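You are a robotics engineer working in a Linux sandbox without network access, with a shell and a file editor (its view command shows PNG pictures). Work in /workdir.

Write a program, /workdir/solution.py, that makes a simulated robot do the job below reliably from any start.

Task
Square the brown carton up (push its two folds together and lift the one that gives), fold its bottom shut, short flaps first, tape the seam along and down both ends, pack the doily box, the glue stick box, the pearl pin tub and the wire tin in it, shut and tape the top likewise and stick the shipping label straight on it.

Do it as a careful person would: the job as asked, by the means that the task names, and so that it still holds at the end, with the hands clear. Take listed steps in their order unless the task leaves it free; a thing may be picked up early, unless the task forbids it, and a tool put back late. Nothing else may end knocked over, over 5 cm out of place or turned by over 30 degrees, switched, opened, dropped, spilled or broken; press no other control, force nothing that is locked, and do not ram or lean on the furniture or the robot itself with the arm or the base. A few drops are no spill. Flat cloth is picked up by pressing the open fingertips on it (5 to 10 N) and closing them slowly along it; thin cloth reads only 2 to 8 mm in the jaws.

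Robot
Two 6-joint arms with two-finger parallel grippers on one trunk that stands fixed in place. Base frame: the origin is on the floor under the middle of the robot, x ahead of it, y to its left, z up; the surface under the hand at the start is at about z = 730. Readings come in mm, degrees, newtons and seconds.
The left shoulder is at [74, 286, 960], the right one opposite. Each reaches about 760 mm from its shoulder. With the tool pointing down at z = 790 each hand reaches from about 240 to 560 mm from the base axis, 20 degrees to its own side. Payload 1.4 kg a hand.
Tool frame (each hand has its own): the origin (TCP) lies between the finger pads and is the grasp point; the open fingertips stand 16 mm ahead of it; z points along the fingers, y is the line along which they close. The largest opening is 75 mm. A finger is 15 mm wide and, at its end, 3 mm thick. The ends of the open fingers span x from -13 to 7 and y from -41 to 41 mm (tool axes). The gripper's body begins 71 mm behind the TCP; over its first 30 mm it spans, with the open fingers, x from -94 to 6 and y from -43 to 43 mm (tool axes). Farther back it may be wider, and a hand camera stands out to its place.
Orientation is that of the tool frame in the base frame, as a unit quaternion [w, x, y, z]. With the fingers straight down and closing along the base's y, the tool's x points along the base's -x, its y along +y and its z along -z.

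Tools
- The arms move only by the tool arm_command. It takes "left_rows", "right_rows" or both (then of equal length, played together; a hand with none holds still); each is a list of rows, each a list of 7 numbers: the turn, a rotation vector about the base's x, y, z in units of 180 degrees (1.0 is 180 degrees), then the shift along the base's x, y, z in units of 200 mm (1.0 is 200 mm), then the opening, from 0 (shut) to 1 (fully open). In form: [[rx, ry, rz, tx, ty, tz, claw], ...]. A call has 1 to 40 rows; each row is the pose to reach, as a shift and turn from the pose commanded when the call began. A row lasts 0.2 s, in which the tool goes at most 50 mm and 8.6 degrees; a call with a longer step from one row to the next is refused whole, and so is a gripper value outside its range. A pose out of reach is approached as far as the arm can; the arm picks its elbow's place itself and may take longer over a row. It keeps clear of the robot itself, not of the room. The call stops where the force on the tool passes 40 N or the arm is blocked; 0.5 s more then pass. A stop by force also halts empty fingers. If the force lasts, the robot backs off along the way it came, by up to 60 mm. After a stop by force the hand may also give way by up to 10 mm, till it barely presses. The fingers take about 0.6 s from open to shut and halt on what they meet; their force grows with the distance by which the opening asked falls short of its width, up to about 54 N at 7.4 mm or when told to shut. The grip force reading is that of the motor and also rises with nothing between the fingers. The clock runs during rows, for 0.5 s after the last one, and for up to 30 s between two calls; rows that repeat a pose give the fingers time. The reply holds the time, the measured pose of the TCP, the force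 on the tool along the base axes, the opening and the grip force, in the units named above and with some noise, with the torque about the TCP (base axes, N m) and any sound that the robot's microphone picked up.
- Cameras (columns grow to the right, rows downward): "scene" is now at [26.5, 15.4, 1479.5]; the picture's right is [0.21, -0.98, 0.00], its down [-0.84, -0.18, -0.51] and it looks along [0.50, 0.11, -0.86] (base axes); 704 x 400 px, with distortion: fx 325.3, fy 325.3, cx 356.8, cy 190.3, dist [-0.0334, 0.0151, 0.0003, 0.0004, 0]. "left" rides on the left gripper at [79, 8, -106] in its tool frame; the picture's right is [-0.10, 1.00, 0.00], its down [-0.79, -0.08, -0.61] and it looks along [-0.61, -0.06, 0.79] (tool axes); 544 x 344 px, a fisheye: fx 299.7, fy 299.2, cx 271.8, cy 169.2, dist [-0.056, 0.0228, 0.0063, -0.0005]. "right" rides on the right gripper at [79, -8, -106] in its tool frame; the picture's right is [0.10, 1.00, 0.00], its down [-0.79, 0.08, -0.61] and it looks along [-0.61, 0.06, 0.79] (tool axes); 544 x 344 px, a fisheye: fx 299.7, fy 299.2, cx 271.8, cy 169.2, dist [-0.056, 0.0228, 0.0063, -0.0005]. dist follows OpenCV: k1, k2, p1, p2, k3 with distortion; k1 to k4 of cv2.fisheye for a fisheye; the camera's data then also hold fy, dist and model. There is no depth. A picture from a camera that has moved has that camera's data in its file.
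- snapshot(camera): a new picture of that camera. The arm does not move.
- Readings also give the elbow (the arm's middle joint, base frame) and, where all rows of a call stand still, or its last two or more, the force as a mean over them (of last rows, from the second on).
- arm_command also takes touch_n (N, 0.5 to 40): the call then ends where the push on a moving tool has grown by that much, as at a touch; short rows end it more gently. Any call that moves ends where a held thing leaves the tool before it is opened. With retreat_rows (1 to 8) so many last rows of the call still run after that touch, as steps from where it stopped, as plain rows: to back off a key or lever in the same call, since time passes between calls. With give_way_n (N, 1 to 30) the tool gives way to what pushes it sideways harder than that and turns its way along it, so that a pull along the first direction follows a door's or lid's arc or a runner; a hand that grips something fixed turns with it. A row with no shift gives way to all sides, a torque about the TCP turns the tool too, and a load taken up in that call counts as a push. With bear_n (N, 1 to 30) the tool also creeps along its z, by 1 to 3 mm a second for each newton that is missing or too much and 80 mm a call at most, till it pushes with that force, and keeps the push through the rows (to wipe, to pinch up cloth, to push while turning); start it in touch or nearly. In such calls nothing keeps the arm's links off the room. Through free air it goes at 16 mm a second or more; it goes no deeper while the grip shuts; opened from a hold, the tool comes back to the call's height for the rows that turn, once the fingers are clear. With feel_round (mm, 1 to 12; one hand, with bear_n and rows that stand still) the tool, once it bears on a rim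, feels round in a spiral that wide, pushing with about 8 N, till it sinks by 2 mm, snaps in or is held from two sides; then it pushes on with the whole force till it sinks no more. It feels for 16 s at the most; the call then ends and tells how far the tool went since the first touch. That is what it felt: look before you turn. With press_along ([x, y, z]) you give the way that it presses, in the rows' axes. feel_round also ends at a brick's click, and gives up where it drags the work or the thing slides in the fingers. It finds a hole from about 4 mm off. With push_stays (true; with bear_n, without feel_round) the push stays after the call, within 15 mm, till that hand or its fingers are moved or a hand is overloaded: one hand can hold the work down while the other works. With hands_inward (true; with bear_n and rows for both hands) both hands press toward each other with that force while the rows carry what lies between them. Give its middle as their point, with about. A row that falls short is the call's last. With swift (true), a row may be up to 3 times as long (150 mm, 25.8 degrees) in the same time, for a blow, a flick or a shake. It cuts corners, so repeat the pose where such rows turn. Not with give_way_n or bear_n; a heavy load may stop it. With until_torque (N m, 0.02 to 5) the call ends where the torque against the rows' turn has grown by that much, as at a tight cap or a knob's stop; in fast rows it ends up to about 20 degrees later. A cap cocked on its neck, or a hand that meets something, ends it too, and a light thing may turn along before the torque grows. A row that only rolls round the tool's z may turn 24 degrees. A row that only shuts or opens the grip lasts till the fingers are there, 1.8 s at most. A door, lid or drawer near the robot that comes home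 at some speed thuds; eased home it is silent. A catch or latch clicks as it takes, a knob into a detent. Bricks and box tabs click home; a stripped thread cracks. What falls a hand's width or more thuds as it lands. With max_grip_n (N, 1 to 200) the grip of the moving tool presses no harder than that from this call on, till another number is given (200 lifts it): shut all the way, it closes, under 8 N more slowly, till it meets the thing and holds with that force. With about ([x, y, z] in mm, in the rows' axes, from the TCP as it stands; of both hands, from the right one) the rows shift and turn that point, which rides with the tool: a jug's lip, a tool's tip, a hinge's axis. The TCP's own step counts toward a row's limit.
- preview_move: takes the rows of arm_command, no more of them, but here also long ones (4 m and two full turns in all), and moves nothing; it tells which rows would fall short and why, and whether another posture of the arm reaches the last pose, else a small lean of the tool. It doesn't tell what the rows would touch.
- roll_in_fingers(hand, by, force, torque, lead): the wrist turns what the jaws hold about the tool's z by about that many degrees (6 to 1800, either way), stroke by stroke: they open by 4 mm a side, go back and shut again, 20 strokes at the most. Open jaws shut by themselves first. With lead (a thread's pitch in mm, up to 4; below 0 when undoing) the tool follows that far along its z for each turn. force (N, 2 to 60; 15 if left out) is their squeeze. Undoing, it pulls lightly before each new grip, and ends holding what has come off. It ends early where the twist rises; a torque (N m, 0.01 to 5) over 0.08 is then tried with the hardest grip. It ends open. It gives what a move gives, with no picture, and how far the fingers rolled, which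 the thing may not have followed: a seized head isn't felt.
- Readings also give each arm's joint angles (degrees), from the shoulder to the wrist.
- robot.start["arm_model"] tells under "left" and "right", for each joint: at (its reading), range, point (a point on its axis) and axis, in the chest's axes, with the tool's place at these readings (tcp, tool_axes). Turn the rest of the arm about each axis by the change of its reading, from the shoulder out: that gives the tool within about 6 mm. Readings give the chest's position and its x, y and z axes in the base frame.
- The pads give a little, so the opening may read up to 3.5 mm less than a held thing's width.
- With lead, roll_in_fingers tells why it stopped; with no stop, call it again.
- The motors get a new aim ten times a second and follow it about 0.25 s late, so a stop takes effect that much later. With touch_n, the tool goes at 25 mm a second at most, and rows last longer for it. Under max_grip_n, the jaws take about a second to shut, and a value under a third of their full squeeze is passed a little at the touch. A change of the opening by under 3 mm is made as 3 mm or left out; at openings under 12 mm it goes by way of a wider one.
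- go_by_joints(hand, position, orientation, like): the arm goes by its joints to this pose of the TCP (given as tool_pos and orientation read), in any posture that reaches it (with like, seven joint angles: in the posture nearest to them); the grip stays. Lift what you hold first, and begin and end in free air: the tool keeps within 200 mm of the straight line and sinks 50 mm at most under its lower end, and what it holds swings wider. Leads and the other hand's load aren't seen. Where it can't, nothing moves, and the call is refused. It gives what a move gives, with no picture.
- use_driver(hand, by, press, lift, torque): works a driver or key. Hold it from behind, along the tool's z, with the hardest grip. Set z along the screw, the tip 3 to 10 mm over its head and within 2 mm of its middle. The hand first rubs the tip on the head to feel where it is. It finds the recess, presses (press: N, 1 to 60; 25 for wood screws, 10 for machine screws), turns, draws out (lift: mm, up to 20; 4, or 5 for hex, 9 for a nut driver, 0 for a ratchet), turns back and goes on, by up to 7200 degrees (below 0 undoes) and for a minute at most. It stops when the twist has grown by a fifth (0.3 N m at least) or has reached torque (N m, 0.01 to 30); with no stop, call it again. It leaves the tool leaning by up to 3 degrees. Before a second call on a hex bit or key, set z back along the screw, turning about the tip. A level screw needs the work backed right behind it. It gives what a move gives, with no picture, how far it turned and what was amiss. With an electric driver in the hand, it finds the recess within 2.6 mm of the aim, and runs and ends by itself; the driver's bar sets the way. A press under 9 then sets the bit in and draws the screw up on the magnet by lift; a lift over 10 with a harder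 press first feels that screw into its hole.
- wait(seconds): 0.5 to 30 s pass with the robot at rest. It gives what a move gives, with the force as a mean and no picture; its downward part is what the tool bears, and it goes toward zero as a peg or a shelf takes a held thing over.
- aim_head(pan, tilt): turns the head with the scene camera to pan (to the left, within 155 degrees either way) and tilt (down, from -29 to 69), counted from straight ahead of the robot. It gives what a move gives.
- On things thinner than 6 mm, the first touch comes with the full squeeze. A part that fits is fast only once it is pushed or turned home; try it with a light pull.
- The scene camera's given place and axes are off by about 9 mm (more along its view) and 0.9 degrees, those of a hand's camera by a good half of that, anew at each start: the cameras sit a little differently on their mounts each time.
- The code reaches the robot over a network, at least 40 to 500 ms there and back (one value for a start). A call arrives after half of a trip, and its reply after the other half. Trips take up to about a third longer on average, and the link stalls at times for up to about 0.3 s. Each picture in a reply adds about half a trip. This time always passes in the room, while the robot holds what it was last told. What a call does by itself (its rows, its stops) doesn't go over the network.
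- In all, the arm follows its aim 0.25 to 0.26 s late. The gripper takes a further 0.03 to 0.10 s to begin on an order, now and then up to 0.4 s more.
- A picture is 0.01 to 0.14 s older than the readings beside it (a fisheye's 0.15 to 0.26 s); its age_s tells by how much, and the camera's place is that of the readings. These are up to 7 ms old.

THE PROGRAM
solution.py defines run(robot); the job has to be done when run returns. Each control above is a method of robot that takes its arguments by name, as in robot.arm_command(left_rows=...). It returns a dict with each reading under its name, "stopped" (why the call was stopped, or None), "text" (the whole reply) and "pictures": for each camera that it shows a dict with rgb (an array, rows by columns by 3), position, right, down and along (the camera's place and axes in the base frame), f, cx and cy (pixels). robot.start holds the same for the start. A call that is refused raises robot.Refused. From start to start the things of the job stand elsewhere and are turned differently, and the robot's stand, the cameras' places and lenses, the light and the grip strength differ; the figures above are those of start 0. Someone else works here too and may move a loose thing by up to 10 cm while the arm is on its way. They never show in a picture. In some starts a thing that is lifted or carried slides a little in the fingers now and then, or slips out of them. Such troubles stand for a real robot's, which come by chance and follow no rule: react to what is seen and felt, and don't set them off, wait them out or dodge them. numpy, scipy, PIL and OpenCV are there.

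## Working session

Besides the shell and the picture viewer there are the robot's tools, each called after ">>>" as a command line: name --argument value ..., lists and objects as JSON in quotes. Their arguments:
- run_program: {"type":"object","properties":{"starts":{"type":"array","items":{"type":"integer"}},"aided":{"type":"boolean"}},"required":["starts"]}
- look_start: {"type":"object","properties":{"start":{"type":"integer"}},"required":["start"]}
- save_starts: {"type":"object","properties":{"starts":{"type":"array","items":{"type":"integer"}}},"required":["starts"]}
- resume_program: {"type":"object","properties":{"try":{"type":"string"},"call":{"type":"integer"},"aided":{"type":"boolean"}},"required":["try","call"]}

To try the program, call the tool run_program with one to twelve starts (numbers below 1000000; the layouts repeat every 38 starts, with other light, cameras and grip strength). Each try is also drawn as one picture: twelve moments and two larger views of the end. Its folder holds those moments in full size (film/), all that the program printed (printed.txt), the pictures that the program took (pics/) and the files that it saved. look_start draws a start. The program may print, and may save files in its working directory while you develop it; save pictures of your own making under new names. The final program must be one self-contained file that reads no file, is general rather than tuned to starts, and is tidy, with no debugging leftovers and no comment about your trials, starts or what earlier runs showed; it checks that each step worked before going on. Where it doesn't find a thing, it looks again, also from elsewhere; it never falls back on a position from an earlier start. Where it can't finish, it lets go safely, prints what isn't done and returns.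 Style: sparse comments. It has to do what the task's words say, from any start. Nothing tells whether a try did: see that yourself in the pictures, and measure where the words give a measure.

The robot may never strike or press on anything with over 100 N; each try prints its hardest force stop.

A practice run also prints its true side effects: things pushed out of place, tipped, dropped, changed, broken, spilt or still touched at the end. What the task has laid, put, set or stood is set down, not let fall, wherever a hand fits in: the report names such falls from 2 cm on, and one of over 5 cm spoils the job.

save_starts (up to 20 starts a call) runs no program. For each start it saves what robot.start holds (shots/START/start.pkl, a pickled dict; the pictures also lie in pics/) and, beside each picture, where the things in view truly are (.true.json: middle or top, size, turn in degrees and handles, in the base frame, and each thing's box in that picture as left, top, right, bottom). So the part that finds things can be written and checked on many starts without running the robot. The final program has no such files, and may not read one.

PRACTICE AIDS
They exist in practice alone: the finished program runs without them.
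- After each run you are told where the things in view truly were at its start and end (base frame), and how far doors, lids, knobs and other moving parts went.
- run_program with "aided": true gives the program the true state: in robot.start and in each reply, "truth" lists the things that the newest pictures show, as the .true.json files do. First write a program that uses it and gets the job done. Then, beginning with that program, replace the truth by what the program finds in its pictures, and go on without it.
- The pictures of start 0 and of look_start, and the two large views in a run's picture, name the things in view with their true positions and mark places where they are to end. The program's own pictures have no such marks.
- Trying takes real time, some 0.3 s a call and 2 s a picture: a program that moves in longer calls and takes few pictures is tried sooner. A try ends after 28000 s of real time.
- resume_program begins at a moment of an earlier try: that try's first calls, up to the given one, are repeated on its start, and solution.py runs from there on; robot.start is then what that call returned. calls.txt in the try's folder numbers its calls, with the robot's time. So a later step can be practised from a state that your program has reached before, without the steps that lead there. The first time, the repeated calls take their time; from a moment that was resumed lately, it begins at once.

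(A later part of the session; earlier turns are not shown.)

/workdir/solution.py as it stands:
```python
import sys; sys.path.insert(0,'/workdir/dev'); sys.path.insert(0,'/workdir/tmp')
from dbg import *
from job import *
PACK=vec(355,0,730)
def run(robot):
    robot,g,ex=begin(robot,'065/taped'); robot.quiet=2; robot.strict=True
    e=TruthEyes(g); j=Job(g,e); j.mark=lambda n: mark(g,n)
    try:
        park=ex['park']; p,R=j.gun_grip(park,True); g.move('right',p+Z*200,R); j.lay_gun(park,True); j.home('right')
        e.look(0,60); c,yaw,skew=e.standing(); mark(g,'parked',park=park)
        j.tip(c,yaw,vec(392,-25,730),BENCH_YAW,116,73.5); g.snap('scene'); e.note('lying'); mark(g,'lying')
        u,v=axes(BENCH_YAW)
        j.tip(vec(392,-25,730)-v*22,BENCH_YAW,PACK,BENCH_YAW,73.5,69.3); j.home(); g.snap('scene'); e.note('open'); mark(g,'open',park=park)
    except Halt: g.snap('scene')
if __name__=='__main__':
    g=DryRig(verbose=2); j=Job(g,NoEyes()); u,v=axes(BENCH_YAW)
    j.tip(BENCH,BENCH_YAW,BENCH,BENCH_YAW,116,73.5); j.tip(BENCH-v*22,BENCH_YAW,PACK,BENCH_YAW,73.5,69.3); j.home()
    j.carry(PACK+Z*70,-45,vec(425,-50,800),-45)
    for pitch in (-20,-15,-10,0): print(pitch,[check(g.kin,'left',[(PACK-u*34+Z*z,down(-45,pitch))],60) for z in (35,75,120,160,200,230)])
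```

```bash
cd /workdir; wc -l dev/*.py solution.py; cat dev/core.py
```

```text
  361 dev/core.py
  168 dev/dbg.py
   63 dev/eyes.py
   16 dev/hm.py
  315 dev/job.py
   23 dev/montage.py
   24 dev/overlay.py
   15 dev/t_kin.py
    6 dev/t_views.py
   31 dev/truecam.py
  132 dev/vision.py
   19 solution.py
 1173 total
import math
import re
import numpy as np
import cv2
from scipy.spatial.transform import Rotation as Rot

TABLE = 730.0
X, Y, Z = np.eye(3)
HANDS = ('left', 'right')
STIFFNESS = np.array([270.0, 310, 270, 15.5, 12.2, 9.3])  # N m per radian
FLEX = np.array([0, 0.12, 0.05, 0.5, 0.75, 1.0])  # degrees per N m that the motors don't read
WORKPLACE = np.array([380.0, -50, TABLE])


def vec(*a):
    return np.array(a, float)


def unit(v):
    return np.asarray(v, float) / np.linalg.norm(v)


def cross(a, b):
    return vec(a[1] * b[2] - a[2] * b[1], a[2] * b[0] - a[0] * b[2], a[0] * b[1] - a[1] * b[0])


def turn(axis, deg):
    return spin(unit(axis) * deg)


def rotvec(R):
    return Rot.from_matrix(R).as_rotvec()


def angle(R):
    return math.degrees(np.linalg.norm(rotvec(R)))


def spin(degrees):
    return cv2.Rodrigues(np.radians(degrees))[0]


def heading(deg):
    return vec(math.cos(math.radians(deg)), math.sin(math.radians(deg)), 0)


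def bearing(v):
    return math.degrees(math.atan2(v[1], v[0]))


def wrap(deg, period=360.0):
    return (deg + period / 2) % period - period / 2


def frame(z, y):
    """Tool axes with the fingers along z, closing as nearly as possible along y."""
    z = unit(z)
    y = unit(y - z * np.dot(y, z))
    return np.column_stack([cross(y, z), y, z])


def down(yaw=0.0, pitch=0.0, roll=0.0):
    """Fingers down, swung forward by pitch and to the left by roll, the whole turned by yaw."""
    return turn(Z, yaw) @ turn(Y, -pitch) @ turn(X, roll) @ np.diag([-1.0, 1.0, -1.0])


class Kinematics:
    """Closed-form joint angles of one arm, with the lengths taken from the robot's arm model."""

    def __init__(self, model, chest):
        pt = np.array(model['point']) + chest
        ax = np.array(model['axis'])
        tool = np.array(model['tool_axes'])
        self.sign = np.sign(ax[0][2])
        self.base = vec(pt[0][0], pt[0][1], pt[1][2])
        self.lead = np.linalg.norm((pt[1] - self.base)[:2])
        self.upper = np.linalg.norm(pt[3] - pt[1])
        self.fore = np.linalg.norm(pt[4] - pt[3])
        wrist = pt[6] + ax[6] * np.dot(pt[5] - pt[6], ax[6])
        self.link = np.linalg.norm(wrist - pt[4])
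        self.wrist = tool @ (wrist - np.array(model['tcp']) - chest)
        used = [0, 1, 3, 4, 5, 6]
        self.range = np.array(model['range'])[used]
        self.zero = np.zeros(6)
        self.zero = np.array(model['at'])[used] - self.solve(np.array(model['tcp']) + chest, tool.T)[0]
        self.error = np.zeros(12)  # joint offsets, then shift and turn of the arm's base
        self.load = 0.0, np.zeros(3)  # weight in the hand, and its place in the tool's frame

    def solve(self, p, R):
        """Joint angles and the places of shoulder, elbow, wrist pitch and wrist yaw; None if out of reach."""
        w = p + R @ self.wrist
        e = unit((w - self.base) * [1, 1, 0])
        n = cross(Z, e)
        z = R[:, 2]
        d = unit(z - n * np.dot(z, n))
        j4 = w - self.link * d
        s = self.base + self.lead * e
        r, h = np.dot(j4 - s, e), j4[2] - s[2]
        span = math.hypot(r, h)
        if not abs(self.upper - self.fore) + 1 < span < self.upper + self.fore:
            return None, None
        up = math.atan2(h, r) + math.acos((self.upper ** 2 + span ** 2 - self.fore ** 2) / (2 * self.upper * span))
        elbow = s + self.upper * (math.cos(up) * e + math.sin(up) * Z)
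        fore = math.atan2(j4[2] - elbow[2], np.dot(j4 - elbow, e))
        dip = math.atan2(d[2], np.dot(d, e))
        a5 = cross(d, n)
        q = np.degrees([self.sign * math.atan2(e[1], e[0]), -up, up - fore, fore - dip,
                        -self.sign * math.asin(np.dot(z, n)),
                        -self.sign * math.atan2(np.dot(a5, R[:, 1]), np.dot(a5, R[:, 0]))])
        return wrap(q + self.zero), np.array([s, elbow, j4, w])

    def forward(self, q):
        """Tool pose at these joint angles, with each joint's axis and a point on it."""
        q = q - self.zero
        e = heading(self.sign * q[0])
        n = cross(Z, e)
        s = self.base + self.lead * e
        elbow = s + self.upper * turn(n, q[1]) @ e
        j4 = elbow + self.fore * turn(n, q[1] + q[2]) @ e
        d = turn(n, q[1] + q[2] + q[3]) @ e
        w = j4 + self.link * d
        a5 = cross(d, n)
        z = turn(a5, -self.sign * q[4]) @ d
        x = turn(z, self.sign * q[5]) @ a5
        R = np.column_stack([x, cross(z, x), z])
        axes = np.array([self.sign * Z, n, n, n, -self.sign * a5, self.sign * z])
        return w - R @ self.wrist, R, axes, np.array([self.base, s, elbow, j4, w, w])

    def levers(self, q, at):
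        """Motion of a point on the tool for each joint's turn (mm per radian)."""
        _, _, axes, points = self.forward(q)
        return np.cross(axes, at - points)

    def torque(self, q, weight, at):
        p, R = self.forward(q)[:2]
        return self.levers(q, p + R @ at) @ Z * -weight / 1000

    def droop(self, q):
        return FLEX * (self.torque(q, 8.0, vec(-25, 0, -95)) + self.torque(q, *self.load))

    def true(self, p, R, error=None):
        """Where the tool is when the motors read this pose."""
        error = self.error if error is None else error
        q = self.solve(p, R)[0]
        if q is not None:
            p, R = self.forward(q + self.droop(q) + error[:6])[:2]
        T = spin(error[9:])
        return WORKPLACE + T @ (p - WORKPLACE) + error[6:9], T @ R

    def read(self, p, R):
        """What the motors have to be told for the tool to come to this pose."""
        T = spin(self.error[9:]).T
        p, R = WORKPLACE + T @ (p - WORKPLACE - self.error[6:9]), T @ R
        q = self.solve(p, R)[0]
        if q is None:
            return p, R
        q = q - self.error[:6]
        return self.forward(q - self.droop(q) - np.degrees(self.torque(q, *self.load) / STIFFNESS))[:2]

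    def pressing(self, p, R, force, at=None):
        """The pose to command so that the soft joints push with this force while the tool is at (p, R)."""
        q = self.solve(p, R)[0]
        if q is None:
            return p, R
        torque = self.levers(q, p if at is None else at) @ force / 1000
        return self.forward(q + np.degrees(torque / STIFFNESS) + FLEX * torque)[:2]

    def margin(self, p, R):
        """Degrees left to the nearest joint stop (negative: not reachable)."""
        q = self.solve(*self.read(p, R))[0]
        if q is None:
            return -99.0
        return float(np.minimum(q - self.range[:, 0], self.range[:, 1] - q).min())


class Camera:
    """A picture with its lens and its pose (columns of R: right, down, along)."""

    def __init__(self, pic, name=None):
        self.name = name
        self.rgb = np.asarray(pic['rgb'])
        self.p = np.array(pic['position'], float)
        self.R = Rot.from_matrix(np.column_stack([pic['right'], pic['down'], pic['along']])).as_matrix()
        self.given = self.p, self.R
        self.K = np.array([[pic['f'], 0, pic['cx']], [0, pic.get('fy', pic['f']), pic['cy']], [0, 0, 1.0]])
        self.dist = np.array(pic.get('dist', np.zeros(5)), float)
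        self.fisheye = pic.get('model') == 'fisheye'

    def project(self, pts):
        pts = np.asarray(pts, float)
        c = (pts.reshape(-1, 3) - self.p) @ self.R
        k = self.dist
        if self.fisheye:
            r = np.hypot(c[:, 0], c[:, 1]) + 1e-9
            t = np.minimum(np.arctan2(r, c[:, 2]), 1.5)
            xy = c[:, :2] * (t * np.polyval([k[3], k[2], k[1], k[0], 1], t * t) / r)[:, None]
        else:
            x, y = (c[:, :2] / np.maximum(c[:, 2:], 1.0)).T
            s = x * x + y * y
            g = 1 + k[0] * s + k[1] * s * s + k[4] * s ** 3
            xy = np.column_stack([x * g + 2 * k[2] * x * y + k[3] * (s + 2 * x * x),
                                  y * g + k[2] * (s + 2 * y * y) + 2 * k[3] * x * y])
        return (xy * self.K.diagonal()[:2] + self.K[:2, 2]).reshape(pts.shape[:-1] + (2,))

    def rays(self, px):
        px = np.asarray(px, float)
        if self.fisheye:
            xy = (px.reshape(-1, 2) - self.K[:2, 2]) / self.K.diagonal()[:2]
            r = np.linalg.norm(xy, axis=1) + 1e-9
            t = r.copy()
            for _ in range(12):
                t = r / np.polyval([*self.dist[3::-1], 1], t * t)
            d = np.column_stack([xy * (np.sin(t) / r)[:, None], np.cos(t)])
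        else:
            xy = cv2.undistortPoints(px.reshape(-1, 1, 2), self.K, self.dist).reshape(-1, 2)
            d = np.column_stack([xy, np.ones(len(xy))])
            d /= np.linalg.norm(d, axis=1)[:, None]
        return (d @ self.R.T).reshape(px.shape[:-1] + (3,))

    def on_plane(self, px, z):
        d = self.rays(px)
        return self.p + d * ((z - self.p[2]) / d[..., 2])[..., None]


def blend(a, b, t):
    return a[0] + (b[0] - a[0]) * t, Rot.from_rotvec(rotvec(b[1] @ a[1].T) * t).as_matrix() @ a[1]


def nearest(path, pose):
    """The pose on a path that is closest to the given one."""
    poses = [blend(a, b, t) for a, b in zip(path, path[1:]) for t in np.linspace(0, 1, 21)]
    return min(poses, key=lambda q: np.sum((q[0] - pose[0]) ** 2) + angle(q[1] @ pose[1].T) ** 2)


class Rig:
    """Both arms, driven by absolute poses (p, R) with the opening in mm."""

    def __init__(self, robot):
        self.robot = robot
        self.state = robot.start
        chest = np.array(robot.start['chest position'])
        self.kin = {h: Kinematics(robot.start['arm_model'][h], chest) for h in HANDS}
        self.order = {h: self.reading(h) for h in HANDS}
        self.aim = {h: self.pose(h) for h in HANDS}
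        self.jaws = {h: 75.0 if self.opening(h) > 70 else self.opening(h) for h in HANDS}
        self.lens_error = {name: np.zeros(6) for name in ('scene', *HANDS)}
        self.mount = {}
        for h in HANDS:
            cam, (p, R) = Camera(robot.start['pictures'][h], h), self.reading(h)
            self.mount[h] = R.T @ (cam.p - p), R.T @ cam.R

    def reading(self, h):
        w, x, y, z = self.state[h + '_orientation']
        return np.array(self.state[h + '_tool_pos']), Rot.from_quat([x, y, z, w]).as_matrix()

    def pose(self, h):
        return self.kin[h].true(*self.reading(h))

    def opening(self, h):
        return self.state[h + '_opening']

    def force(self, h):
        return np.array(self.state.get(h + '_mean force', self.state[h + '_ft_force']))

    def snap(self, name):
        if name in HANDS:
            self.wait(0.5)
        cam = Camera(self.robot.snapshot(camera=name)['pictures'][name], name)
        cam.p, cam.R = self.viewpoint(cam, self.lens_error[name])
        return cam

    def viewpoint(self, cam, lens_error, arm_error=None):
        """Where a picture was truly taken from."""
        p, R = cam.given
        if cam.name in HANDS:
            at, turned = self.mount[cam.name]
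            p, R = self.kin[cam.name].true(p - R @ turned.T @ at, R @ turned.T, arm_error)
            p, R = p + R @ at, R @ turned
        return p + R @ lens_error[:3], R @ spin(lens_error[3:])

    def wait(self, seconds):
        self.state = self.robot.wait(seconds=seconds)

    def play(self, tracks, carrying=False, **options):
        """tracks: hand -> one (p, R, opening) a row. Returns why it ended early, or None."""
        count = len(next(iter(tracks.values())))
        first = stops = 0
        while first < count:
            rows, orders = {}, {}
            for h, track in tracks.items():
                p0, R0 = self.order[h]
                orders[h] = [(*self.kin[h].read(p, R), jaws) for p, R, jaws in track[first:first + 40]]
                if np.linalg.norm(orders[h][0][0] - p0) > 49 or angle(orders[h][0][1] @ R0.T) > 8.5:
                    orders[h][0] = (*blend((p0, R0), orders[h][0], 0.6), orders[h][0][2])
                rows[h + '_rows'] = [[*map(float, rotvec(R @ R0.T) / math.pi), *map(float, (p - p0) / 200),
                                      float(np.clip(jaws / 75, 0, 1))] for p, R, jaws in orders[h]]
            self.state = self.robot.arm_command(**rows, **options)
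            why = self.state['stopped']
            row = re.search(r'row (\d+)', why or '')
            played = min(int(row[1]), 40) if row else 40
            for h, track in tracks.items():
                done = [(*self.aim[h], self.jaws[h])] + track[first:first + played]
                told = [self.order[h]] + orders[h][:played]
                self.aim[h], self.jaws[h], self.order[h] = done[-1][:2], done[-1][2], told[-1][:2]
                if any(key.startswith(h + ' hand out of reach') for key in self.state):
                    self.aim[h], self.order[h] = self.pose(h), self.reading(h)
                    why = why or 'out of reach'
                elif why and 'now the measured one' in why and (h + ' hand' in why or len(tracks) == 1):
                    self.aim[h], self.order[h] = self.pose(h), self.reading(h)
                elif why:
                    self.aim[h], self.order[h] = nearest(done[-4:], self.pose(h)), nearest(told[-4:], self.reading(h))
            if why and 'held thing left' in why and not carrying and stops < 6:
                rest = {h: track[min(first + played, count) - 1:] for h, track in tracks.items()}
                lead = self.rows_to({h: track[:1] for h, track in rest.items()}, 20.0, 6.0)
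                tracks = {h: lead[h] + rest[h][1:] for h in rest}
                first, count, stops = 0, len(next(iter(tracks.values()))), stops + 1
            elif why:
                return why
            else:
                first += 40
        return None

    def rows_to(self, paths, step, spin):
        tracks = {h: [] for h in paths}
        last = {h: (*self.aim[h], self.jaws[h]) for h in paths}
        for points in zip(*paths.values()):
            goal = {h: (np.array(w[0], float), w[1], w[2] if len(w) > 2 else last[h][2]) for h, w in zip(paths, points)}
            n = max(max(np.linalg.norm(goal[h][0] - last[h][0]) / step, angle(goal[h][1] @ last[h][1].T) / spin)
                    for h in paths)
            n = max(1, math.ceil(n - 1e-6))
            for h in paths:
                tracks[h] += [(*blend(last[h], goal[h], k / n), last[h][2] + (goal[h][2] - last[h][2]) * k / n)
                              for k in range(1, n + 1)]
            last = goal
        return tracks

    def follow(self, paths, step=30.0, spin=7.0, **options):
        """paths: hand -> waypoints (p, R[, opening]); the hands pass their waypoints together."""
        return self.play(self.rows_to(paths, step, spin), **options)

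    def move(self, h, p=None, R=None, jaws=None, **options):
        goal = (self.aim[h][0] if p is None else p, self.aim[h][1] if R is None else R,
                self.jaws[h] if jaws is None else jaws)
        return self.follow({h: [goal]}, **options)

    def eased(self, h, p, R, margin=14):
        """The pose, with the fingers swung away from the shoulder as far as the joints need it."""
        kin = self.kin[h]
        axis = cross(p - kin.base, Z)
        return p, max((turn(axis, deg) @ R for deg in range(0, 46, 5)), key=lambda R: min(kin.margin(p, R), margin))

    def rise(self, h, height, aside=(0, 0, 0), **options):
        """Straight up at first, then eased."""
        p, R = self.aim[h]
        return self.follow({h: [(p + Z * min(height, 30), R), self.eased(h, p + Z * height + aside, R)]}, **options)

    def shift(self, h, by, **options):
        return self.move(h, self.aim[h][0] + by, **options)

    def grip(self, h, jaws, force=200):
        return self.play({h: [(*self.aim[h], jaws)] * 2}, max_grip_n=force)
```

```bash
cd /workdir; cat dev/job.py
```

```text
from eyes import *

SHORT_HINGE, LONG_HINGE = 158.0, 161.5
SIDE = {'left': -1, 'right': 1}
BENCH, BENCH_YAW = vec(400, -50, TABLE), -45.0
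ROLLER, GUN_CENTRE, GUN_WEIGHT = vec(140.5, -49.5, 0), vec(20, -5, 0), 4.3
FRONT_GRIP, BACK_GRIP = (vec(-60, -17, 1), down(0, 25)), (vec(-50, -17, 2), down(180, -20))


class Job:
    def __init__(self, rig, eyes):
        self.rig, self.eyes = rig, eyes

    def press(self, h, p, R, force, at=None):
        return self.rig.kin[h].pressing(p, R, force, at)

    def touch_down(self, h, depth=45):
        """Lowers a hand until it touches; returns the TCP's place there."""
        self.rig.shift(h, -Z * depth, step=4, touch_n=6)
        return self.rig.pose(h)[0]

    def home(self, *hands):
        rig = self.rig
        rig.follow({h: [rig.eased(h, rig.aim[h][0] * [1, 1, 0] + Z * max(1000, rig.aim[h][0][2]), rig.aim[h][1]), HOME[h]] for h in hands or HANDS}, step=45)

    def slide_flat(self, c, yaw, goal, goal_yaw):
        rig = self.rig
        R = {h: down((yaw + goal_yaw) / 4 + 45, 0, SIDE[h] * 20) for h in HANDS}
        along = {'left': -45, 'right': 185}
        u, v = axes(yaw)
        across = {h: float(np.clip((300 - (c + u * along[h])[0]) / v[0], 10, 90)) for h in HANDS}

        def spot(h, t):
            u, v = axes(yaw + (goal_yaw - yaw) * t)
            return c + (goal - c) * t + u * along[h] + v * across[h]

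        rig.follow({h: [(spot(h, 0) + Z * z, R[h], 0) for z in (150, 48)] for h in HANDS}, step=40)
        z = {h: self.touch_down(h)[2] - TABLE for h in HANDS}
        paths = {h: [] for h in HANDS}
        for t in [0, 0, *np.linspace(0, 1, 14), 1]:
            for h in HANDS:
                way = spot(h, 1) - spot(h, 0)
                drag = 2.5 * min(1, t * 4) * way / max(15, np.linalg.norm(way))
                paths[h].append(self.press(h, spot(h, t) + Z * z[h], R[h], drag - Z * 5))
        rig.follow(paths)
        rig.follow({h: [(rig.pose(h)[0] + Z * dz, R[h]) for dz in (0, 30)] for h in HANDS})

    def square_up(self, c, yaw, gauge=10):
        rig = self.rig
        u = heading(yaw)
        R = {'left': down(yaw + 90, 0, -35), 'right': down(yaw + 90, 0, 30)}
        jaws = {'left': 0, 'right': gauge}
        fold = {'left': c - u * (LENGTH / 2 + 11), 'right': c + u * (LENGTH / 2 + WIDTH + 11)}
        rig.follow({h: [(fold[h] + u * SIDE[h] * 24 + Z * z, R[h], jaws[h]) for z in (60, 38)] for h in HANDS})
        z = {h: self.touch_down(h)[2] - TABLE for h in HANDS}
        rig.follow({h: [self.press(h, fold[h] + u * SIDE[h] * gap + Z * z[h], R[h], -u * SIDE[h] * push - Z * 2.5)
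                        for gap, push in ((24, 0), (16, 2), (0, 4), (0, 7), (0, 9))] for h in HANDS}, step=6)
        a, b = (rig.pose(h)[0] for h in HANDS)
        print('contact',z,a,b,np.dot(b-a,u))
        hinge = b - WIDTH * tilted(u, Z, 2)

        def arc(plan):
            push = [f * tilted(u, Z, 0.6 * (t - 2)) for t, f in plan]
            rig.follow({'left': [self.press('left', a, R['left'], u * np.dot(f, u) - Z * 2.5) for f in push],
                        'right': [self.press('right', hinge + WIDTH * tilted(u, Z, t), R['right'], -f)
                                  for (t, _), f in zip(plan, push)]})

        arc([(2, 13), (3, 16), (5, 17), (8, 17), (12, 17), (16, 16), (20, 15), (25, 14), (30, 12), (35, 11), (40, 10)])
        span = np.dot(rig.pose('right')[0] - rig.pose('left')[0] - (b - a), u)
        print('span',span,rig.force('left'),rig.force('right'))
        arc([(t, np.interp(t, (40, 60, 90), (10, 7, 5))) for t in range(45, 91, 5)])
        hinge += u * np.dot(rig.pose('left')[0] - a, u)
        a = rig.pose('left')[0]
        rig.follow({'left': [(a - u * back + Z * up, R['left']) for back, up in ((12, 8), (50, 70), (170, 190))]})
        rig.follow({'right': [self.press('right', hinge + WIDTH * tilted(u, Z, t), R['right'], -Z * 3) for t in range(94, 135, 4)]})
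        rig.wait(1)
        rig.follow({'right': [(hinge + WIDTH * tilted(u, Z, t) + 4 * tilted(u, Z, t - 90), R['right']) for t in range(130, 79, -5)]})
        rig.shift('right', Z * 60 + u * 30)

    def stand_up(self, c, yaw, goal, goal_yaw):
        """Lifts the lying tube by its near upper flap and stands it on its far end."""
        rig = self.rig
        half = HEIGHT / 2 + FLAP - 1
        start = c + heading(yaw + 90) * half
        end = goal - heading(goal_yaw + 90) * (WIDTH / 2 + BOARD)

        def hold(tilt, slack=0, lift=0, back=0):
            u, v = axes(np.interp(tilt, (30, 85), (yaw, goal_yaw)))
            edge = start + (end - start) * np.interp(tilt, (28, 65), (0, 1)) + Z * lift
            T = turn(u, -tilt)
            p = edge + T @ (-v * (half + HEIGHT / 2 + 42) + Z * (WIDTH + 1.5 * BOARD) - u * 15)
            z = -T @ tilted(-v, Z, slack)
            R = frame(tilted(z, u, 24), np.cross(u, z))
            return p - R[:, 2] * back, R

        p, R = hold(0, 30, 0, 75)
        rig.follow({'left': [(p + Z * 60, R, 75), (p, R), hold(0, 30)]})
        rig.follow({'left': [(*hold(30 * k, 30 - 30 * k), 75 - 75 * k) for k in np.linspace(0, 1, 9)]}, max_grip_n=30)
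        rig.grip('left', 0, 30)
        rig.follow({'left': [hold(t, 0, np.interp(t, (30, 35, 60, 90), (15, 25, 40, 50))) for t in range(30, 91, 5)]}, step=20, spin=5)
        print(self.touch_down('left', 70) - hold(90)[0])
        rig.grip('left', 50)
        rig.shift('left', Z * 55 - heading(goal_yaw) * 30)

    def fold(self, h, hinge, inward, posture, last, holder, long=False, twist=0.0):
        """Pushes a flap round its hinge with a fingertip; posture(tip, deg) gives the hand's pose for that."""
        rig = self.rig
        lag = 0.0
        held, was = rig.aim[holder], rig.pose(holder)[0]
        for stage in ((-5, 3, 10, 16, 22, 28), (35, 45), (*range(55, last, 12), last)):
            paths = {h: [], holder: []}
            for deg in stage:
                if long:
                    tip = inward * 49 * math.sin(math.radians(deg)) + Z * np.interp(deg, (25, 45, 60, 90, 95), (57, 46, 33, 0, -4))
                else:
                    tip = np.interp(deg, (0, 65, 120), (52, 51, 48)) * tilted(Z, inward, deg)
                force = np.interp(deg, (-5, 25, 60), (0, 8, 7.5) if long else (0, 6, 5)) * tilted(inward, -Z, min(deg + (0 if long else 15), 90))
                p, R, jaws = posture(hinge + tip - 2 * tilted(inward, -Z, deg), deg)
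                paths[h].append((*self.press(h, p + inward * lag * np.interp(deg, (45, 90), (1, 0.3)), R, force), jaws))
                turned = turn(Z, np.interp(deg, (3, 22), (0, twist))) @ held[1]
                paths[holder].append(self.press(holder, held[0], turned, -force * [1, 1, 0], p))
            rig.follow(paths, step=12)
            slip = p - rig.pose(h)[0] + rig.pose(holder)[0] - was
            lag += np.dot(slip, inward)
            rig.snap('scene'); self.eyes.note((deg, slip, round(lag), rig.force('left'), rig.force('right')))

    def arrive(self, goals, above=55):
        self.rig.follow({h: [(*self.rig.eased(h, p + Z * above, R), jaws), (p + Z * 25, R), (p, R)] for h, (p, R, jaws) in goals.items()})

    def shut(self, c, yaw, skew):
        """Folds the four upper flaps; the left hand stays on the long ones, across the seam."""
        rig = self.rig
        u, v = axes(yaw)
        short = {h: c + Z * SHORT_HINGE + u * SIDE[h] * (LENGTH + BOARD) / 2 for h in HANDS}
        R = down(yaw + 90, 25, 6)

        def astride_end(inward, up, jaws, lean=6):
            R = down(yaw + 90, 25, lean)
            return short['right'] - u * inward + Z * up - R[:, 2] * 16 - R[:, 1] * jaws / 2, R, jaws

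        # The right short flap is creased against its wall, so that it stays down by itself.
        self.arrive({'right': astride_end(-28, 46, 70),
                     'left': (short['left'] + 45 * tilted(Z, -u, 6), down(yaw + skew, 20, -6), 70)})
        rig.grip('left', 0)
        self.fold('right', short['right'], -u, lambda tip, deg: (tip - R[:, 2] * 16 + u * 38, R, 70), 110, 'left', twist=90 - skew)
        rig.follow({'right': [astride_end(36, -32, 50), astride_end(26, -38, 34), astride_end(16, -38, 18)]}, step=6, max_grip_n=200)
        rig.wait(1.5)
        rig.snap('scene'); self.eyes.note(('pinched', rig.opening('right')))
        rig.follow({'right': [astride_end(*k) for k in ((26, -38, 36), (38, -28, 56), (44, -8, 70), (44, 25, 70), (30, 95, 70))]}, step=14)
        self.arrive({'right': (c + Z * (LONG_HINGE + 45) - v * (WIDTH + BOARD) / 2 + u * 62, down(yaw, 15), 70)})
        rig.grip('right', 0)
        rig.snap('scene'); self.eyes.note(('both', rig.opening('right')))
        rig.grip('left', 40)
        rig.rise('left', 55)

        # The left hand straddles the far long flap: one finger folds the short flap, the other will back the carton.
        def astride_side(tip, deg):
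            R = down(yaw, np.interp(deg, (30, 80), (35, 12)))
            return tip - R[:, 2] * 16 - R[:, 0] * np.interp(deg, (30, 80), (-8, 4)) + v * 50, R, 62

        self.arrive({'left': astride_side(short['left'] - u * 25 + Z * 48, 0)})
        self.fold('left', short['left'], u, astride_side, 92, 'right')
        rig.grip('right', 40)
        rig.rise('right', 60)
        rig.snap('scene'); self.eyes.note('shorts')

        along = float(np.clip(np.dot(rig.pose('left')[0] - c, u), -65, -30))
        near, far = (c + Z * LONG_HINGE + v * side * (WIDTH + BOARD) / 2 + u * along for side in (-1, 1))
        print('along', along)

        def corner(tip, deg):
            R = down(yaw, 0, 45)
            return tip - R[:, 2] * 16 - R[:, 1] * 36, R, 72

        rig.move('right', *corner(near - v * 45 + u * 80 + Z * 115, 0))
        self.arrive({'right': corner(near - v * 22 + Z * 57, 0)}, 30)
        self.fold('right', near, v, corner, 93, 'left', long=True)
        rig.move('right', *self.press('right', *rig.pose('right'), -Z * 12 + v))
        rig.snap('scene'); self.eyes.note(('near', rig.force('left'), rig.force('right')))

        def closed(tip, deg):
            R = down(yaw, 40)
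            return tip - R[:, 2] * 16 - R[:, 0] * 4 - v * 2, R, 0

        p, R = rig.pose('left')
        rig.follow({'left': [(p, R), (p + Z * 25, down(yaw, 20)), (p + Z * 55, down(yaw, 35)), (far + Z * 105 + v * 10, down(yaw, 45), 62),
                             closed(far + v * 28 + Z * 90, 0), closed(far + v * 24 + Z * 57, 0)]}, step=20)
        self.fold('left', far, -v, closed, 93, 'right', long=True)
        rig.wait(2)
        rig.follow({'left': [closed(far - v * back + Z * up, 0) for back, up in ((40, 25), (20, 55), (-10, 120))],
                    'right': [corner(near + v * back + Z * up, 0) for back, up in ((40, 25), (20, 55), (-10, 120))]}, step=14)

    def gun_grip(self, gun, reverse):
        """The right hand's pose on the handle of the gun, which lies at (middle, yaw)."""
        T = turn(Z, gun[1])
        p, R = BACK_GRIP if reverse else FRONT_GRIP
        return gun[0] * [1, 1, 0] + Z * (TABLE + 29) + T @ p, T @ R

    def take_gun(self, gun, reverse):
        rig = self.rig
        p, R = self.gun_grip(gun, reverse)
        rig.follow({'right': [(p + Z * 150, R, 55), (p + Z * 50, R)]}, step=45, spin=8)
        rig.move('right', p + Z * 2, step=12)
        rig.grip('right', 0)
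        print('gun grip', rig.opening('right'), rig.pose('right')[0] - p)
        rig.kin['right'].load = GUN_WEIGHT, R.T @ (gun[0] * [1, 1, 0] + Z * (TABLE + 29) + turn(Z, gun[1]) @ GUN_CENTRE - p)
        rig.shift('right', Z * 80, step=15)

    def lay_gun(self, gun, reverse):
        rig = self.rig
        p, R = self.gun_grip(gun, reverse)
        rig.move('right', p + Z * 80, R)
        rig.move('right', p + Z * 25, step=15)
        print('gun hang', rig.pose('right')[0] - p - Z * 25, np.degrees(rotvec(rig.pose('right')[1] @ R.T)), rig.force('right'), rig.state['right_moment'])
        rig.move('right', p, step=5)
        rig.kin['right'].load = 0.0, 0 * Z
        rig.move('right', p)
        rig.grip('right', 55)
        rig.shift('right', Z * 90, step=20)

    def roller(self):
        p, R = self.rig.pose('right')
        return p + R @ BACK_GRIP[1].T @ (ROLLER - BACK_GRIP[0])

    def tape(self, c, yaw, level):
        """Runs the gun up the right wall, along the seam and down the left wall, while the left hand holds the carton."""
        rig = self.rig
        u, v = axes(yaw)
        top = c + Z * level
        end = LENGTH / 2 + BOARD + 13

        def gun(along, up, tilt, force=0 * Z):
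            x = -tilted(Z, -u, tilt)
            G = np.column_stack([x, cross(-v, x), -v])
            at = top + u * along + Z * up
            return self.press('right', at + G @ (BACK_GRIP[0] - ROLLER), G @ BACK_GRIP[1], force, at)

        def across(up, force=0 * Z):
            R, tip = down(yaw, 42), top - u * 65 + Z * up
            return *self.press('left', tip - R[:, 2] * 16 - R[:, 0] * 7, R, force, tip), 56

        def beside(up, force=0 * Z):
            R, tip = down(yaw, 32, -40), top - u * 55 + v * 58 + Z * up
            return *self.press('left', tip - R[:, 2] * 16, R, force, tip), 0

        def draw(hold, *way):
            rig.follow({'right': [gun(*w) for w in way],
                        'left': [hold(0, -Z * 17 - 0.8 * u * np.dot(w[3], u)) for w in way]}, step=7)
            d = self.roller() - top; self.eyes.note((way[-1][:3], vec(d @ u, d @ v, d[2]), rig.force('right'), rig.force('left')))

        rig.follow({'left': [across(130), across(50)]}, step=40)
        rig.follow({'left': [across(up, -Z * f) for up, f in ((35, 2), (15, 10), (0, 16), (0, 20))]}, step=8)
        rig.follow({'right': [gun(end + 70, 60, -5), gun(end + 35, -55, -10)]})
        rig.snap('scene')
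        draw(across, (end + 12, -55, -10, 0 * Z), (end, -55, -10, -u * 6))
        draw(across, (end, -15, -10, -u * 6), (end, -5, -8, -u * 2), (end - 2, 8, -3, 0 * Z), (end - 10, 18, 3, 0 * Z), (end - 24, 18, 8, 0 * Z))
        draw(across, (end - 26, 13, 10, -Z * 6), (15, 13, 10, -Z * 6))
        rig.snap('scene')
        p, R = across(50)[:2]
        rig.follow({'left': [across(0), across(25), (p - u * 30 + v * 30, R), beside(45)]}, step=14)
        rig.follow({'left': [beside(8), beside(0, -Z * 17)]}, step=8)
        rig.snap('scene')
        draw(beside, (-50, 13, 22, -Z * 6), (-85, 13, 32, -Z * 6))
        rig.snap('scene')
        draw(beside, (-96, 13, 36, -Z * 2), (-end, 12, 42, 0 * Z), (-end - 8, -2, 46, 0 * Z), (-end - 6, -14, 48, 0 * Z))
        draw(beside, (-end, -14, 48, u * 5))
        draw(beside, (-end, -55, 48, u * 5))
        rig.snap('scene')
        if rig.robot: self.mark('end')
        for t in (42, 35, 28, 20):
            draw(beside, (-end, -55, t, u * 4))
        draw(beside, (-end - 35, -55, 20, 0 * Z))
        rig.snap('scene')
        draw(beside, (-end - 40, 45, 20, 0 * Z))
        rig.snap('scene')
        rig.follow({'left': [beside(0), beside(40)]})
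        rig.follow({'right': [gun(0, 70, 10), gun(200, 70, 0)]})

    def carry(self, start, yaw, goal, goal_yaw, swing=(15, 15), lift=lambda t: 0.0):
        """Clamps the end walls between both hands, along the axis through start, and brings that to the goal."""
        rig = self.rig

        def clamp(t, gap=0.0, push=0.0, up=0.0):
            way = yaw + (goal_yaw - yaw) * t
            u = heading(way)
            middle = start + (goal - start) * t + Z * up
            R = {'left': down(way + 90, 0, -35), 'right': turn(u, np.interp(t, (0, 1), swing)) @ down(way, -8)}
            poses = {}
            for h, corner, jaws in (('left', vec(0, -3, 16), 0), ('right', vec(7, 0, 16), 66)):
                tip = middle + u * SIDE[h] * (LENGTH / 2 + BOARD + gap)
                poses[h] = *self.press(h, tip - R[h] @ corner, R[h], -u * SIDE[h] * push, tip), jaws
            return poses

        def go(*poses, **options):
            rig.follow({h: [p[h] for p in poses] for h in HANDS}, **options)

        def clear(t, up):
            return {h: (*rig.eased(h, *pose[:2]), pose[2]) for h, pose in clamp(t, 30, 0, up).items()}

        go(clear(0, 170), clear(0, 70), clamp(0, 22), step=35)
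        go(clamp(0, 0, 2.5), clamp(0, 0, 5), step=6)
        rig.snap('scene'); self.eyes.note(('clamped', rig.force('left'), rig.force('right'), np.dot(rig.pose('right')[0] - rig.pose('left')[0], heading(yaw))))
        go(*(clamp(t, 0, 5, lift(t)) for t in np.linspace(0, 1, 13)), step=14, spin=5)
        rig.snap('scene'); self.eyes.note(('turned', rig.force('left'), rig.force('right')))
        if lift(1):
            go(clamp(1, 0, 3.5), clamp(1, 0, 2, -6), step=5)
        rig.snap('scene'); self.eyes.note(('down', rig.force('left'), rig.force('right')))
        go(clamp(1), clamp(1, 20), step=8)
        go(clear(1, 70), clear(1, 170), step=35)

    def tip(self, axis, yaw, goal, goal_yaw, below, beyond):
        """A quarter turn away from the robot. The carton reaches so far below the axis and beyond it."""
        def lift(t):
            return 14 + np.dot(tilted(X, Y, 75 * t)[:2], (below, beyond)) - below - (beyond - below) * t
        self.carry(axis + Z * below, yaw, goal + Z * beyond, goal_yaw, (75, 0), lift)
```

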